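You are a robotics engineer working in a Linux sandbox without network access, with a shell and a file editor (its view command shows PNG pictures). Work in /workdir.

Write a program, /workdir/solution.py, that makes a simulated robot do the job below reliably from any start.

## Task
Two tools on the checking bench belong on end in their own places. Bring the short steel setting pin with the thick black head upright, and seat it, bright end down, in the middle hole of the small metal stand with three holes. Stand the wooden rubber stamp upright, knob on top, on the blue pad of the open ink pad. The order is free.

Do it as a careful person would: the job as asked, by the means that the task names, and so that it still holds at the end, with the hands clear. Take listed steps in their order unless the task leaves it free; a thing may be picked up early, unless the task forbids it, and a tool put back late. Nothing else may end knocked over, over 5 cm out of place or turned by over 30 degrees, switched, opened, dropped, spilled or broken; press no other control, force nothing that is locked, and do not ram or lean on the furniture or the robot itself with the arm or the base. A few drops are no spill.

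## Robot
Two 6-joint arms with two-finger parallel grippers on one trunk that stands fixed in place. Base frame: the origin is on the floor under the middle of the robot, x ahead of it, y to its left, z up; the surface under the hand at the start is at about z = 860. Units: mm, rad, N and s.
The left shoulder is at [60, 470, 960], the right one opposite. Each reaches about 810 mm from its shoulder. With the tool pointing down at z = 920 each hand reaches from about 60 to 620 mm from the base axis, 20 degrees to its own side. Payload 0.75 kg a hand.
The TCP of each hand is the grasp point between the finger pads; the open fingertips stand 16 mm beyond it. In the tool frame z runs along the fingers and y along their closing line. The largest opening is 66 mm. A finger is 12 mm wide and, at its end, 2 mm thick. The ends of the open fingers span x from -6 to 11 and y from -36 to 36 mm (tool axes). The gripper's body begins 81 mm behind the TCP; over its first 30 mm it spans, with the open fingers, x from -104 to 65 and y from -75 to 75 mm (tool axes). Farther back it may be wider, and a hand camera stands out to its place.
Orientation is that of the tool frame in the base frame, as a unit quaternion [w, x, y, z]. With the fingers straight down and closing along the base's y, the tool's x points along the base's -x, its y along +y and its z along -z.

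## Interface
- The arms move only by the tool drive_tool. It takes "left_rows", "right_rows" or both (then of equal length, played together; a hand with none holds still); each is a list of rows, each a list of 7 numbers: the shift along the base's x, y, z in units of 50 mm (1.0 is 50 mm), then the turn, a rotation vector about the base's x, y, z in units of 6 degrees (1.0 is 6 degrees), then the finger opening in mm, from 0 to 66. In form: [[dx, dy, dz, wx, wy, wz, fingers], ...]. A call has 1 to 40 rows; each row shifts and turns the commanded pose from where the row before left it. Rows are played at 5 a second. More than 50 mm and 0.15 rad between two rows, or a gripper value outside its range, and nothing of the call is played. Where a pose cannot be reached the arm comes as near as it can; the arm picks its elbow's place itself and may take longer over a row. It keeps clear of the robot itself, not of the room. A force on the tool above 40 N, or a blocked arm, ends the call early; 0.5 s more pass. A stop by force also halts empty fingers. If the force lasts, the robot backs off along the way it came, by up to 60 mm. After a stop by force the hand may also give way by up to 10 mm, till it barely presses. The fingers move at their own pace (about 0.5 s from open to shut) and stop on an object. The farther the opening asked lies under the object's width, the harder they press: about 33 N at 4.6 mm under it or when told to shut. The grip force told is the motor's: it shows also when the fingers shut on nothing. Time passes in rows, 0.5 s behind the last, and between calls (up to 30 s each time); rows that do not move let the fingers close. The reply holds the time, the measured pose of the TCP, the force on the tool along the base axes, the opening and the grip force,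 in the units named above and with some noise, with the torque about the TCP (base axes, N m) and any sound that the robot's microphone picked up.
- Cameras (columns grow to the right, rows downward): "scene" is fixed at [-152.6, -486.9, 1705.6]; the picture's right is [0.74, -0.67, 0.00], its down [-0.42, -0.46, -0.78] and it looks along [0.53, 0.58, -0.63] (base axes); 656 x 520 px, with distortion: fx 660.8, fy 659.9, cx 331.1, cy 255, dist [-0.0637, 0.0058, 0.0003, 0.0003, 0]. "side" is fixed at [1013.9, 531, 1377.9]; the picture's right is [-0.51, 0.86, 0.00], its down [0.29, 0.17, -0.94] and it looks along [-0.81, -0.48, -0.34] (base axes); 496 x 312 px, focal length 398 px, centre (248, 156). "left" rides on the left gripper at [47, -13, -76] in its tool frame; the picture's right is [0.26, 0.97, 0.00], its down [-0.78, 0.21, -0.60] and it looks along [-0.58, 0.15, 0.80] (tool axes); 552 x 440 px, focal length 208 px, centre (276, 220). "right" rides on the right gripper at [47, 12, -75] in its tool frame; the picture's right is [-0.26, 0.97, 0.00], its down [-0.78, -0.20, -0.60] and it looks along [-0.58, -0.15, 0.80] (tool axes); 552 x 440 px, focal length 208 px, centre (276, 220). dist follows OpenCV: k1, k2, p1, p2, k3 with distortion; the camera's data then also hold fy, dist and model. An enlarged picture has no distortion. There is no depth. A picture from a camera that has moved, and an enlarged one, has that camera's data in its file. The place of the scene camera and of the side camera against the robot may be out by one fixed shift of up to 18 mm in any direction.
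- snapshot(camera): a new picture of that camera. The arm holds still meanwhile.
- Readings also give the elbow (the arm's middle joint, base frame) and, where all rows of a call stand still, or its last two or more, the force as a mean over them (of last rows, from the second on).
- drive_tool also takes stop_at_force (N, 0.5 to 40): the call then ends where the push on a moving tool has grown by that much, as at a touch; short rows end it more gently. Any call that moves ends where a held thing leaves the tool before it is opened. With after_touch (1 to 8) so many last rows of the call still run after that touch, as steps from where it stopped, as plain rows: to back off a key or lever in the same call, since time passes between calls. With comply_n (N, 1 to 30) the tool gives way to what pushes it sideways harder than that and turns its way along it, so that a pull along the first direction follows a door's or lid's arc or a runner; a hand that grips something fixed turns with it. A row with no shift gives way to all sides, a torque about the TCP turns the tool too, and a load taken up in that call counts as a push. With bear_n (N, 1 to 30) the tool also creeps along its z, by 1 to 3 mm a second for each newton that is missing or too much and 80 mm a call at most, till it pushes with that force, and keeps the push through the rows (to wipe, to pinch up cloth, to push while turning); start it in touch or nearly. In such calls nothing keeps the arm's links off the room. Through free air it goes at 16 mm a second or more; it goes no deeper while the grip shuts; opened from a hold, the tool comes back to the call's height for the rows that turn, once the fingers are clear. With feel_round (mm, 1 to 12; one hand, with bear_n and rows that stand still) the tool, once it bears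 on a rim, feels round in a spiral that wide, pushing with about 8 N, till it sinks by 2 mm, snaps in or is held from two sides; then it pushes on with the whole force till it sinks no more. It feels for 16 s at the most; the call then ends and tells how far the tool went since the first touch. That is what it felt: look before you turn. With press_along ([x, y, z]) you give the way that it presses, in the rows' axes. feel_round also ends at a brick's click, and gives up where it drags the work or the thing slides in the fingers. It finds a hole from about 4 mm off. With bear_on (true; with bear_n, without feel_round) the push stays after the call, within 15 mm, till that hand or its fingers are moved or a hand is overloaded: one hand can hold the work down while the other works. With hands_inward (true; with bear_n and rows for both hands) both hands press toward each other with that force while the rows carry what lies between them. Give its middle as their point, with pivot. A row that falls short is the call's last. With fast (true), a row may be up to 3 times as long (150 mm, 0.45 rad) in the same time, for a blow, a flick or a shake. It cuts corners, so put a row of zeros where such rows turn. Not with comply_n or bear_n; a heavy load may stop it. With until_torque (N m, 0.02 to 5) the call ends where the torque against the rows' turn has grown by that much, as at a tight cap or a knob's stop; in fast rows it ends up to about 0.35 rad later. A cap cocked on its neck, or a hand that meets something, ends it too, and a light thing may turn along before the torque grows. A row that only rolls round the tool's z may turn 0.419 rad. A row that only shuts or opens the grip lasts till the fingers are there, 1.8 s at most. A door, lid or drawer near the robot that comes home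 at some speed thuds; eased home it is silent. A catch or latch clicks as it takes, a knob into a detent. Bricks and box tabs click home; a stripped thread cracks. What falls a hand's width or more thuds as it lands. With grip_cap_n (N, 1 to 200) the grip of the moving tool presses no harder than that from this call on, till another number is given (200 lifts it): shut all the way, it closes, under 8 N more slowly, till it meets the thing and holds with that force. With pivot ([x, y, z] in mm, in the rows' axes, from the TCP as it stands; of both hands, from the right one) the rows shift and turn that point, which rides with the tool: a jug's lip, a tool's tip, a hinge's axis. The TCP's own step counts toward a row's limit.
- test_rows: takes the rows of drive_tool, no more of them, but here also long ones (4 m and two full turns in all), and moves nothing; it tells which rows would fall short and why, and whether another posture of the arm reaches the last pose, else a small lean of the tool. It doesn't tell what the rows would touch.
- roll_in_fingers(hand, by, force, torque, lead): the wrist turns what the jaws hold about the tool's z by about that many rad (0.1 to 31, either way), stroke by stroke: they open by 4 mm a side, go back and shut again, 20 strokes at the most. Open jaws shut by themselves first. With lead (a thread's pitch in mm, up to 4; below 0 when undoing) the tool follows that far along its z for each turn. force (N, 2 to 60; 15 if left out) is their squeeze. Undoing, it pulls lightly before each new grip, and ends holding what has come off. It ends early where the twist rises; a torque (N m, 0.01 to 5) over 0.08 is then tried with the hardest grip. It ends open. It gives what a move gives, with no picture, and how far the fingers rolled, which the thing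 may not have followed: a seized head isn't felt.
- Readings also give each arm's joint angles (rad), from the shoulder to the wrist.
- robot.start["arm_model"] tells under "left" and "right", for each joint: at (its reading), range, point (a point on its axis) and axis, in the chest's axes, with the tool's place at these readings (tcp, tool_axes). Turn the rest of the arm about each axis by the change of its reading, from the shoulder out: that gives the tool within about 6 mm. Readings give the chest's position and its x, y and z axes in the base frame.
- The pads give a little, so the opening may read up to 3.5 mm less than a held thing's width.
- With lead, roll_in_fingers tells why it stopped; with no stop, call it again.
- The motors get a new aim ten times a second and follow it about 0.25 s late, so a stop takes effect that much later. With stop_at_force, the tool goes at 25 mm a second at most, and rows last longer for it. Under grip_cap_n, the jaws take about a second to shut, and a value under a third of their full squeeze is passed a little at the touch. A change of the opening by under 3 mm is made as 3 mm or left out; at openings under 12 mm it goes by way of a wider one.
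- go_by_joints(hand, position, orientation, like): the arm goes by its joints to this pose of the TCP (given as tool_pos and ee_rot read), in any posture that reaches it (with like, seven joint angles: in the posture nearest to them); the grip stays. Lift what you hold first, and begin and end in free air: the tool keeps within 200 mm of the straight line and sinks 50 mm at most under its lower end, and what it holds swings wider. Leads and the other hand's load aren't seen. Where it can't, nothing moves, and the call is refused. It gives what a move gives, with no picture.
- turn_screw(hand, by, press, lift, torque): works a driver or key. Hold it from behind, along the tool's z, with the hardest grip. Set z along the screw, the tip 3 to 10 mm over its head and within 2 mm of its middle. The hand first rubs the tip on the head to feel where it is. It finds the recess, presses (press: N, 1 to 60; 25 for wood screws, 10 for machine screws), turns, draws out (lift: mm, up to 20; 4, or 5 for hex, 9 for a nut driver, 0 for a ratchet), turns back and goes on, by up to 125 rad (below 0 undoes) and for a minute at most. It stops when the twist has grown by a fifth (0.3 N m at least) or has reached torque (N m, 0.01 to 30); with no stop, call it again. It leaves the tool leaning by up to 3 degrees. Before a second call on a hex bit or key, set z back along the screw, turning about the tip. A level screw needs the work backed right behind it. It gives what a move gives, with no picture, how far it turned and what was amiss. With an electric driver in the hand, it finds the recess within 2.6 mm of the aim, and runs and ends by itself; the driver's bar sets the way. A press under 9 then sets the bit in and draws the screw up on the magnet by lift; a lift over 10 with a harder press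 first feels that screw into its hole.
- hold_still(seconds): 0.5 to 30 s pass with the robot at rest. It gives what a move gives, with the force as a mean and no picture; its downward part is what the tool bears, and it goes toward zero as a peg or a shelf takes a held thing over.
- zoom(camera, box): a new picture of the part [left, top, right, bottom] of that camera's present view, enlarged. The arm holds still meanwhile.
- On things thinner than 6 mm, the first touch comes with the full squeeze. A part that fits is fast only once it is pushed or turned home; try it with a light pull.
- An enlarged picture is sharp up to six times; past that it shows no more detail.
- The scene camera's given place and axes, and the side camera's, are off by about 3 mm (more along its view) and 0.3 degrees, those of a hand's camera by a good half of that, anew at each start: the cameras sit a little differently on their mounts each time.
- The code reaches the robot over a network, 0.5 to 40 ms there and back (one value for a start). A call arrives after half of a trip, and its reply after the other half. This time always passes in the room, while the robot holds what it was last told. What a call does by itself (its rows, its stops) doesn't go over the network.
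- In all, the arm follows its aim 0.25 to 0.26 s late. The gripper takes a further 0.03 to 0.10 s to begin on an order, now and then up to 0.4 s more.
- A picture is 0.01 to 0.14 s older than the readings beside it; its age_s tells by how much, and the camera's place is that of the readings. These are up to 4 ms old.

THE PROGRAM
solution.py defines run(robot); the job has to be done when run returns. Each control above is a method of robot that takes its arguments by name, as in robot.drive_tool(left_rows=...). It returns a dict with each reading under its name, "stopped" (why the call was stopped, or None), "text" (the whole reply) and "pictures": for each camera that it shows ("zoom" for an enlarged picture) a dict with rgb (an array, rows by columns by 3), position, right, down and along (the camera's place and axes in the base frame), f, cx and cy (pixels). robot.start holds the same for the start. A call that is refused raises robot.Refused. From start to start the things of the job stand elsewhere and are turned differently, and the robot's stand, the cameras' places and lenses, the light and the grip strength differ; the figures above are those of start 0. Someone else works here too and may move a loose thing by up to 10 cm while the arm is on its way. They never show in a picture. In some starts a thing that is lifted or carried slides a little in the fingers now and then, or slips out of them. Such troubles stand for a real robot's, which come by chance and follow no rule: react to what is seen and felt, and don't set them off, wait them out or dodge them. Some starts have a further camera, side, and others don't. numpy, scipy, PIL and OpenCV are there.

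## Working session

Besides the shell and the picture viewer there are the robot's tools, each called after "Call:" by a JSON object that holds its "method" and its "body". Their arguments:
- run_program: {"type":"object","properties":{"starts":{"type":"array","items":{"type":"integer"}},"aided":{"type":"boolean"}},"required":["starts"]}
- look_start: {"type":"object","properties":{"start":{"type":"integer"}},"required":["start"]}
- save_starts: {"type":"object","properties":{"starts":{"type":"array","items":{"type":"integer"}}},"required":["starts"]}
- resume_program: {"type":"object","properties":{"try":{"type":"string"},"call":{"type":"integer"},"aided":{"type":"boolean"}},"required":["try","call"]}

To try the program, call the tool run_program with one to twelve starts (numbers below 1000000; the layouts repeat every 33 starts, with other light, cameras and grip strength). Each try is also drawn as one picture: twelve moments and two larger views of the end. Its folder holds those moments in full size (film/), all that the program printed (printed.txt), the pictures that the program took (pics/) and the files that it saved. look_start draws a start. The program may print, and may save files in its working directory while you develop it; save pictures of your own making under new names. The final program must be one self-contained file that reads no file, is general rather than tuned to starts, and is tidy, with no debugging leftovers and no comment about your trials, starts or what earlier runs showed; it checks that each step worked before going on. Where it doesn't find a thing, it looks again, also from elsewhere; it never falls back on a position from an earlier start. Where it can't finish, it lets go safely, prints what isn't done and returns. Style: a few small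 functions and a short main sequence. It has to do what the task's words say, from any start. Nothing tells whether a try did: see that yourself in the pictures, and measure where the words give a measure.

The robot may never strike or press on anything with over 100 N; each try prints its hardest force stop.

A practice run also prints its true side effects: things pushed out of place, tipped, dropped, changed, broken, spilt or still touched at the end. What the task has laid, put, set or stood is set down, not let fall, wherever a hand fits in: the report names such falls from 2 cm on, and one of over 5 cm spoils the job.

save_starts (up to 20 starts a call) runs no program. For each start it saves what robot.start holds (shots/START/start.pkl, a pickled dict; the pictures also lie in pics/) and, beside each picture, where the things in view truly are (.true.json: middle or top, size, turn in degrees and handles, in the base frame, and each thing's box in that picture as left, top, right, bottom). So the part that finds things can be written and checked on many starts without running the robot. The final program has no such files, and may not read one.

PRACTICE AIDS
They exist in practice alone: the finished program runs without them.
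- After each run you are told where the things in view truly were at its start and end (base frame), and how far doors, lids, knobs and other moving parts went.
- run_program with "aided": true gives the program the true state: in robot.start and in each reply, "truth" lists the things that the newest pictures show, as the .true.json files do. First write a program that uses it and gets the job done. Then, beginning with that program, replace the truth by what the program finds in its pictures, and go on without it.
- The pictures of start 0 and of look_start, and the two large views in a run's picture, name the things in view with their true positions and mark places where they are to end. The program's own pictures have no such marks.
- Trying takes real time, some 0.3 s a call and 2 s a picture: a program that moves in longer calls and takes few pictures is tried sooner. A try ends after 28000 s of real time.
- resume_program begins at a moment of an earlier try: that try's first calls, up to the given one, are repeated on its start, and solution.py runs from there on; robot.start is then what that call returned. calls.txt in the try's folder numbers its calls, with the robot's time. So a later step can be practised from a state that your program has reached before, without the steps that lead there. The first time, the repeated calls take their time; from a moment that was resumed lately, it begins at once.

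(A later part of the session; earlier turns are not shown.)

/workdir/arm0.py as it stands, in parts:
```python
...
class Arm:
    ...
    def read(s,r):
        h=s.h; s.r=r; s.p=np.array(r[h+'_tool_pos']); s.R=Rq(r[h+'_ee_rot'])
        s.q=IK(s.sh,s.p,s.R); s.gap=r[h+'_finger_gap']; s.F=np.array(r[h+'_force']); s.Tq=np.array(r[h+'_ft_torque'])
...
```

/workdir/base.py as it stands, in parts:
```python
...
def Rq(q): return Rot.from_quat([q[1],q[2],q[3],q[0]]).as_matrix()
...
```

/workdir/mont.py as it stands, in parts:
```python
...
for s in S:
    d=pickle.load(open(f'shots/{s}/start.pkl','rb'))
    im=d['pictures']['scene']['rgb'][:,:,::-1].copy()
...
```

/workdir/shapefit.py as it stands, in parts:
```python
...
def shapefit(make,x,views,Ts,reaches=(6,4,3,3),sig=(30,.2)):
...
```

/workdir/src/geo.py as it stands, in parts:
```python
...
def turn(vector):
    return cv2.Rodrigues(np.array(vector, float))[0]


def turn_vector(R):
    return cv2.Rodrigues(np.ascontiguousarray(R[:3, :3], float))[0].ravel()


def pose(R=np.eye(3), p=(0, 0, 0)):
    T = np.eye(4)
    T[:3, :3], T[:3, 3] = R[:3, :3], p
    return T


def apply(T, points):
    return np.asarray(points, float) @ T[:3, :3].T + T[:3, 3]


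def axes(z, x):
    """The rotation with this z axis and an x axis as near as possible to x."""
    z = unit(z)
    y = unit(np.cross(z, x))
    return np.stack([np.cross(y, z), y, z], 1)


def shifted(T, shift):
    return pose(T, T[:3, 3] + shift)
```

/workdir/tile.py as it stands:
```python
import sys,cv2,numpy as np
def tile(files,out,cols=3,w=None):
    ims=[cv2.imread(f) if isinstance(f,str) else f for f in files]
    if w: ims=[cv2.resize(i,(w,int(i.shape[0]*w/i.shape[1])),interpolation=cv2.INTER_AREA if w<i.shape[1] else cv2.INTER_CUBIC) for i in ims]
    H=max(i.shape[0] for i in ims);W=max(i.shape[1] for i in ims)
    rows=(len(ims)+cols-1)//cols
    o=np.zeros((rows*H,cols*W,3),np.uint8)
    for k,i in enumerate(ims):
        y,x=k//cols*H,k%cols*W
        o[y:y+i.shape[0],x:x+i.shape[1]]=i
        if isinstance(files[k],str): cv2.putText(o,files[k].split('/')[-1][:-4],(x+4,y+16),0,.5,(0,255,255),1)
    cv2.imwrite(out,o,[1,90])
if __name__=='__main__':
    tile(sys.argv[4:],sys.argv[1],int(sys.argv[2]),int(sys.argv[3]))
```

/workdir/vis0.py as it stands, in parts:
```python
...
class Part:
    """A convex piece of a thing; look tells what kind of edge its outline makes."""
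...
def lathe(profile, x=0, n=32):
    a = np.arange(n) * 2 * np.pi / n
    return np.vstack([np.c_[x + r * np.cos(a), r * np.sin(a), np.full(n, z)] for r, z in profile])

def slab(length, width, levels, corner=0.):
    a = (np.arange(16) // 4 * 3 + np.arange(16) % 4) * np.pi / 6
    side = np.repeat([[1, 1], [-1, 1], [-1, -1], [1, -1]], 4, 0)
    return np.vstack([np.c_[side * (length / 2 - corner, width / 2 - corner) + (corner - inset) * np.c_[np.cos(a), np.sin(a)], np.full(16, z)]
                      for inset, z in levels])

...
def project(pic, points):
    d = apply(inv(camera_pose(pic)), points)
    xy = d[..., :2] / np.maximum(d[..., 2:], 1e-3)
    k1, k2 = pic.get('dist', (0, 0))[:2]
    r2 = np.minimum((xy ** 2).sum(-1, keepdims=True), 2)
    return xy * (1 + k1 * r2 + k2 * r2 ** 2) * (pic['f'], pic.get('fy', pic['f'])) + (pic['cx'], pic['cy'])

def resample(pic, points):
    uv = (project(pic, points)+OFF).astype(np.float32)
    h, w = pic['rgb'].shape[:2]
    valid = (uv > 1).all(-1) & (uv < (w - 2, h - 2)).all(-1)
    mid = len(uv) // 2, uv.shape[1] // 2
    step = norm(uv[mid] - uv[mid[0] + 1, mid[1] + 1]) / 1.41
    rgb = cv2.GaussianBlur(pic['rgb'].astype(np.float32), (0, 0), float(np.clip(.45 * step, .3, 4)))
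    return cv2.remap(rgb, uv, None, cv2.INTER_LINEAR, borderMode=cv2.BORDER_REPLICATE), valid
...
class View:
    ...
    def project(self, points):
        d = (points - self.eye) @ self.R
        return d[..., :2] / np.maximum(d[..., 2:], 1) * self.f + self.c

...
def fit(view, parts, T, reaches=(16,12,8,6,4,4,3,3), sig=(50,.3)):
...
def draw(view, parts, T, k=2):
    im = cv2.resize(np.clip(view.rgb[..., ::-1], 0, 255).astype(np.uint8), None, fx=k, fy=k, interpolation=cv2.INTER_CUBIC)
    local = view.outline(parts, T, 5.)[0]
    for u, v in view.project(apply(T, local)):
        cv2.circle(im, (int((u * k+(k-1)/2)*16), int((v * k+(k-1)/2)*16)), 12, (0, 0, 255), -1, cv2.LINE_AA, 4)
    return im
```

View /workdir/v/a.jpg

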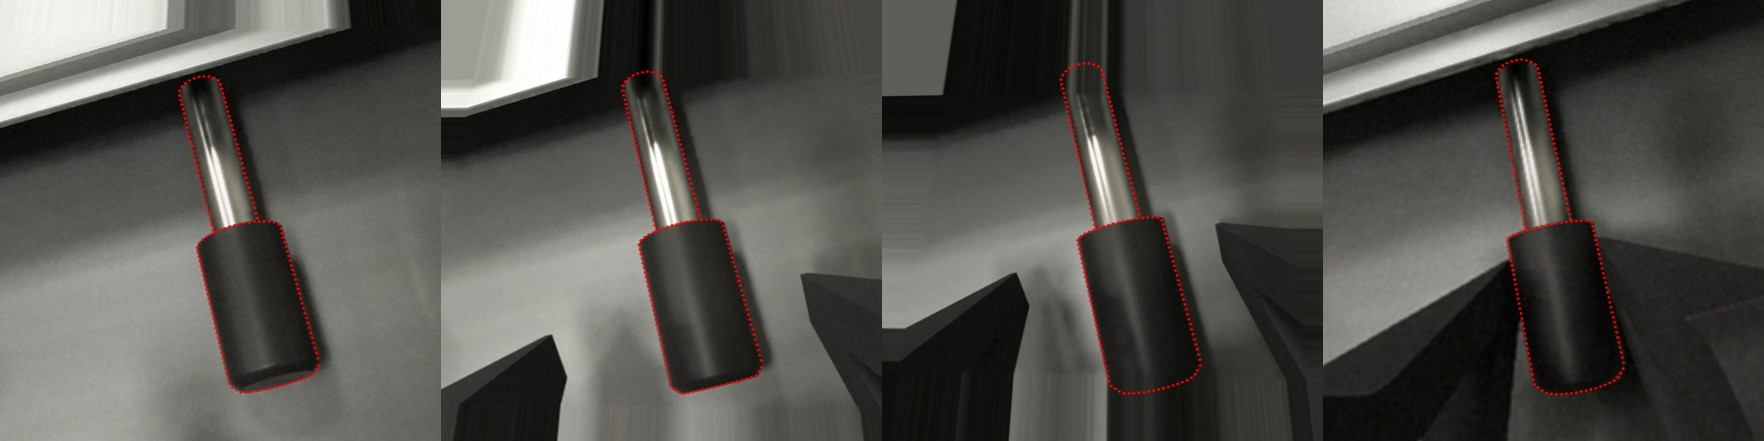

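```bash
cd /workdir && cat > t3.py <<'EOF'
from shapefit import *
import json
L=pickle.load(open('runs/009_start2/log.pkl','rb'))
def stamp(x,Part=Part):
    h0,h1,c,r0,r1,z1,r2,z2,r3,z3,r4,z4,r5,z5,rl,rw=x
    return [Part(slab(62,32,[(c,h0),(c*.3,h0+c*.3),(0,h0+c),(0,h1-c),(c*.3,h1-c*.3),(c,h1)],c+.01),'warm'),Part(slab(rl,rw,[(0,0),(0,h0+1)],.1),'warm'),
       Part(lathe([(r0,h1-1),(r1,z1+.3)]),'warm'),Part(lathe([(r1,z1-.3),(r2,z2),(r3,z3),(r4,z4),(r5,z5),(.1,78)]),'warm')]
x=[3,20,2.5,8.5,7,38,13.5,55,15,63,13.5,69,10,74,58,28]
def load(p):
    c=json.load(open(p+'.json')); c['rgb']=cv2.imread(p+'.png')[...,::-1]; return c
z=turn(Y*43*DEG)@Z
T=pose(axes(z,Y),np.array([492,70,897])-39*z)
pics=[l['pic'] for l in L if l['tag']=='stampz'][:3]+[load('runs/004_start0/pics/002_zoom')]
views=[];Ts=[]
for p in pics[:4]:
    v=View(p,np.array([492,70,897.]),60,4)
    best=max((fit(v,stamp(x),shifted(T,v.R@[a,b,0]),sig=(20,.05)) for a in (-8,0,8) for b in (-8,0,8)),key=lambda r:r[1])
    views.append(v);Ts.append(best[0]);print(best[1])
x,Ts=shapefit(stamp,x,views,Ts,(8,6,4,3))
for F in Ts: print(apply(F,[0,0,39]),turn_vector(F[:3,:3]@T[:3,:3].T)/DEG)
tile([draw(v,stamp(x),F,1) for v,F in zip(views,Ts)],'v/a.jpg',4)
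EOF
time python3 t3.py
```

```text
0.3168641256222896
0.3649701534584024
0.32904495734149825
0.2459199198718513
[ 2.56 19.75  3.34  8.71  6.92 36.88 14.19 55.77 15.24 59.43 14.13 68.47 10.63 73.16 58.33 26.17] 0.54
[ 2.31 19.18  3.85  8.73  6.9  36.31 14.28 55.23 15.31 58.68 14.45 68.03 11.24 72.13 57.98 25.64] 0.35
[ 2.39 18.98  3.8   8.74  6.89 36.22 14.33 55.4  15.3  58.45 14.56 67.87 11.23 72.07 58.01 25.68] 0.31
[ 2.33 18.93  3.8   8.75  6.88 36.18 14.51 55.87 15.29 58.54 14.5  67.91 11.29 71.99 57.96 25.73] 0.28
[490.72  64.53 902.15] [-5.08 -4.23  1.97]
[495.19  67.18 902.17] [-0.18  0.99  2.7 ]
[487.69  66.36 896.26] [-2.83  0.35  2.76]
[484.88  55.28 919.57] [ 0.44 -0.06  0.09]
real	0m7.201s
user	0m10.386s
sys	0m0.201s
```

View /workdir/v/a.jpg

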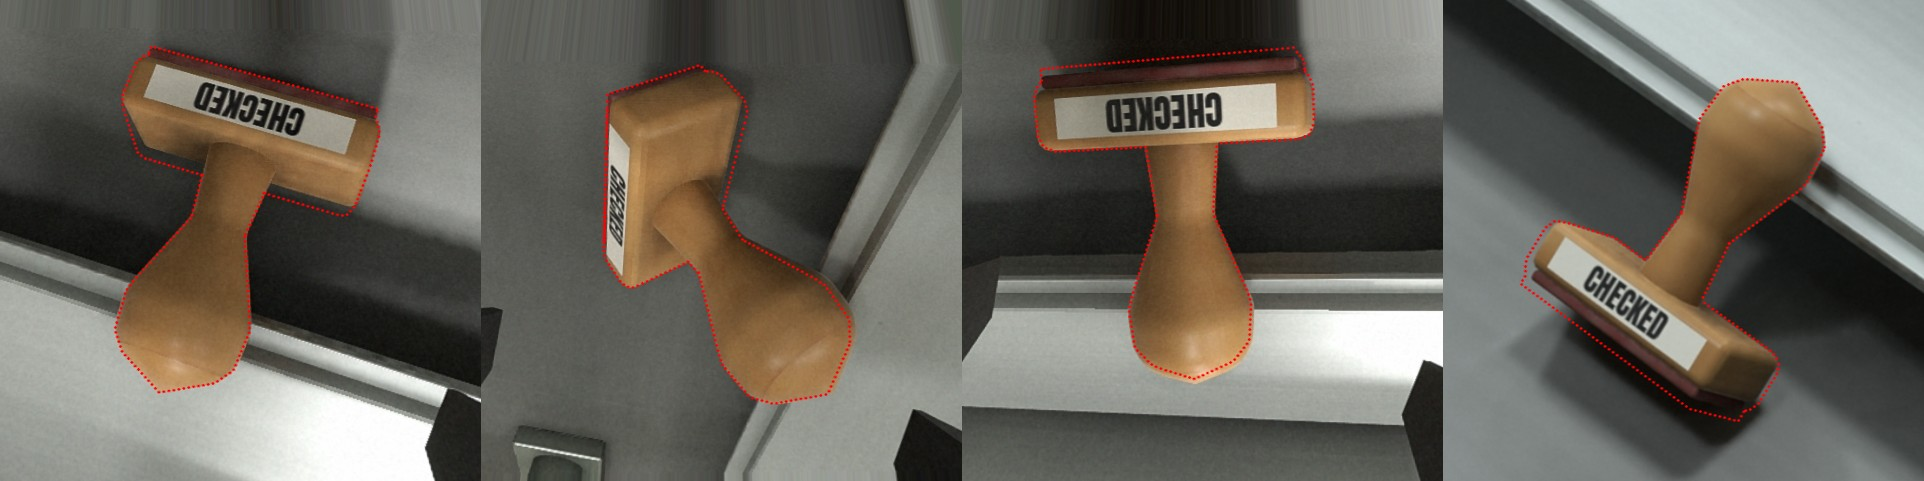

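```bash
cd /workdir && python3 - <<'EOF'
s=open('t3.py').read()
s=s.replace("rl,rw=x","rl,rw,bl,bw,lw,l0,l1=x").replace("slab(62,32,","slab(bl,bw,").replace("x=[3,20,2.5,8.5,7,38,13.5,55,15,63,13.5,69,10,74,58,28]","x=[3,19,2.5,9,7,36,14,54,15.7,61,14.5,68,11.3,72.5,58,23,62,26,24,5,17]")
s=s.replace("(.1,78)]),'warm')]","(.1,78)]),'warm'),Part([[a*lw,b*bw/2+.05*b,z] for a in (-1,1) for b in (1,) for z in (l0,l1)],'blue')]")
s=s.replace("(8,6,4,3))","(10,8,6,4,3,3))")
open('t3.py','w').write(s)
EOF
time python3 t3.py
```

```text
0.40908150115152747
0.32119401480591825
0.3457507735257239
0.32381878137844333
[ 3.24 17.16  2.48  8.9   7.21 35.68 15.7  57.66 15.44 59.91 14.89 67.54 11.71 71.71 57.37 25.1  61.75 29.48 25.89  5.27 16.91] 0.41
[ 3.31 17.16  2.63  8.92  7.22 35.33 15.68 57.6  15.12 61.   14.87 67.54 11.75 71.65 57.25 25.24 61.68 29.79 25.02  5.32 16.91] 0.32
[ 3.28 17.15  2.6   8.91  7.34 35.18 15.56 57.17 15.56 60.8  14.75 67.88 11.64 71.82 57.51 25.3  61.74 29.8  25.07  5.28 16.9 ] 0.31
[ 3.27 17.14  2.58  8.9   7.33 35.14 15.25 56.14 15.68 59.41 14.82 67.73 11.69 71.82 57.52 25.31 61.77 29.77 25.09  5.27 16.88] 0.29
[ 3.28 17.14  2.59  8.91  7.37 35.28 15.25 56.12 15.68 58.9  14.85 67.67 11.73 71.77 57.52 25.29 61.78 29.75 25.08  5.27 16.86] 0.28
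[ 3.31 17.14  2.55  8.93  7.35 35.48 14.47 53.61 15.7  58.27 14.86 67.66 11.71 71.8  57.58 25.22 61.76 29.72 25.09  5.28 16.88] 0.29
[491.49  64.4  901.28] [-2.99  0.6   2.66]
[495.46  68.5  903.  ] [-1.82  1.62  3.14]
[488.4   66.74 897.64] [-3.06  1.49  2.44]
[504.69  71.45 896.9 ] [ 0.04 -0.38 -0.36]
real	0m12.484s
user	0m17.990s
sys	0m0.248s
```

View /workdir/v/a.jpg

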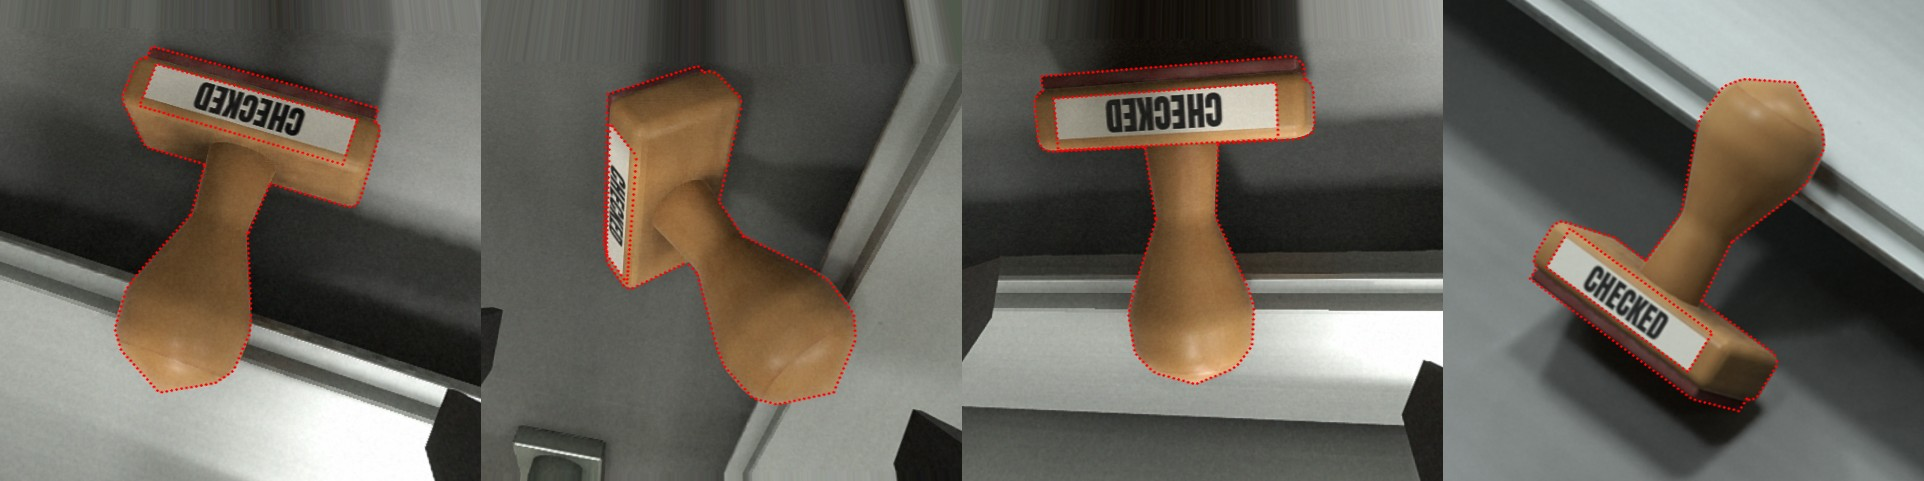

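```bash
cd /workdir && cat > t4.py <<'EOF'
from vis0 import *
from tile import tile
from base import Rq
L=pickle.load(open('runs/010_start2/log.pkl','rb'))
def fingers(gap):
    out=[]
    for s in (-1,1):
        g=gap/2
        out.append(np.array([[x,s*(g+y),z] for x0,x1,y1,z in FG for x in (x0,x1) for y in (0,y1)]))
        out.append(np.array([[x,s*(g+y),z] for x in (-24,24) for y in (6,45) for z in (-48,-70)]))
    return out
FG=[(-3,9,3,14),(-22,22,24,-45),(-22,22,24,-66)]
ims=[]
for l in L:
    if l[0] not in('own','fing'): continue
    c,r=l[1],l[2]
    T=pose(Rq(r['right_ee_rot']),r['right_tool_pos']); im=c['rgb'][...,::-1].copy(); im=(255*(im/255.)**.6).astype(np.uint8)
    for k,f in enumerate(fingers(r['right_finger_gap'])):
        h=cv2.convexHull(np.clip(project(c,apply(T,f)),-3000,3000).astype(np.int32)); cv2.polylines(im,[h],True,(0,255*(k%2),255),1,cv2.LINE_AA)
    ims.append(im)
tile(ims[-4:]+ims[:2]+ims[3:5],'v/a.jpg',3,552)
EOF
time python3 t4.py
```

```text
real	0m1.700s
user	0m1.214s
sys	0m0.181s
```

View /workdir/v/a.jpg

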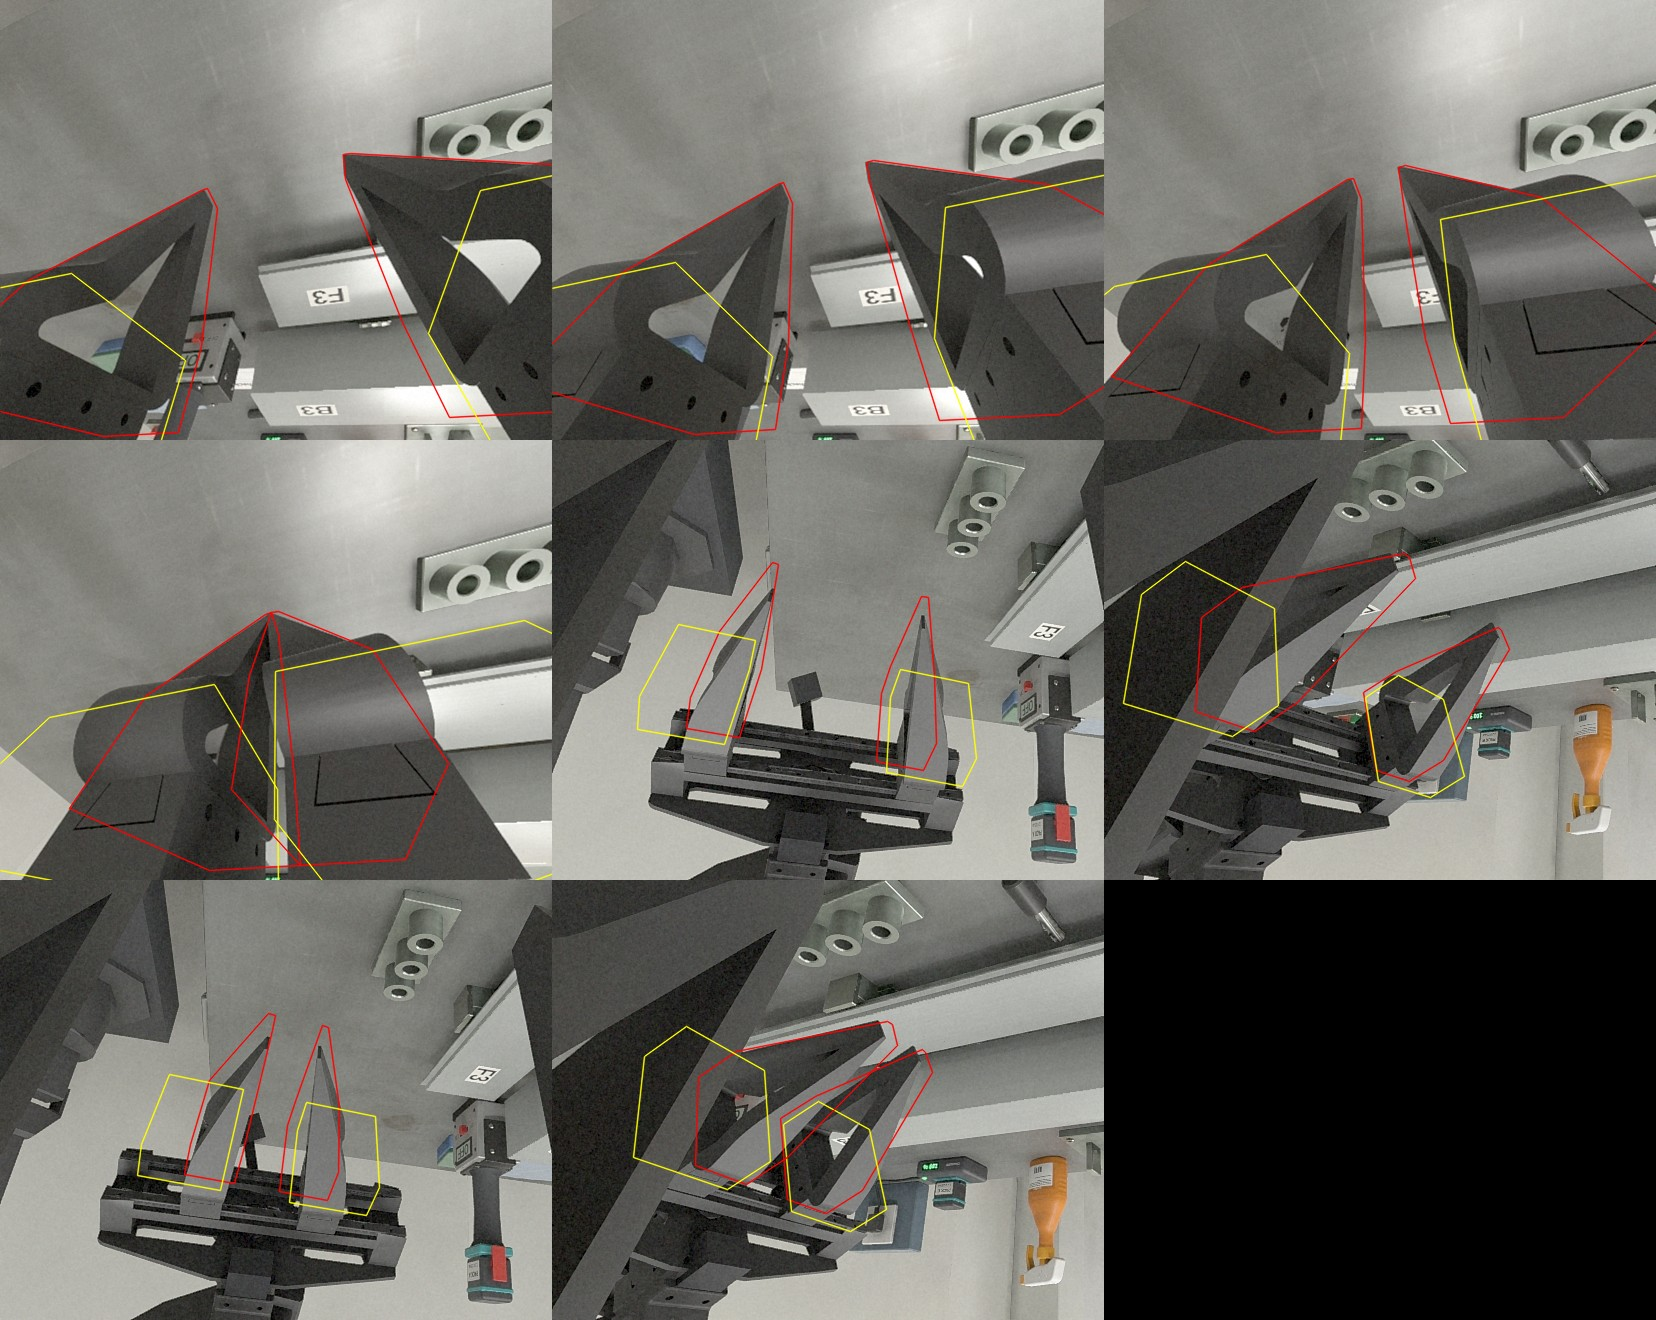

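```bash
cd /workdir && cat > t5.py <<'EOF'
from vis0 import *
from tile import tile
import json,os,sys
S=sorted(int(d) for d in os.listdir('shots'))
cam=sys.argv[1]
ims=[]
for s in S:
    st=pickle.load(open(f'shots/{s}/start.pkl','rb'))
    if cam not in st['pictures']: continue
    p=st['pictures'][cam]
    y,x=np.meshgrid(np.arange(600,-600,-3.),np.arange(780,180,-3.))
    rgb,valid=resample(p,np.dstack([x,y,np.full_like(x,895)]))
    im=(rgb*valid[...,None])[...,::-1].astype(np.uint8).copy()
    cv2.putText(im,str(s),(4,190),0,.6,(0,255,255),1)
    for xx in (513,563): cv2.line(im,(0,int((780-xx)/3)),(15,int((780-xx)/3)),(0,0,255))
    ims.append(im)
tile(ims,'v/a.jpg',4)
EOF
time python3 t5.py scene
```

```text
real	0m0.910s
user	0m0.852s
sys	0m0.171s
```

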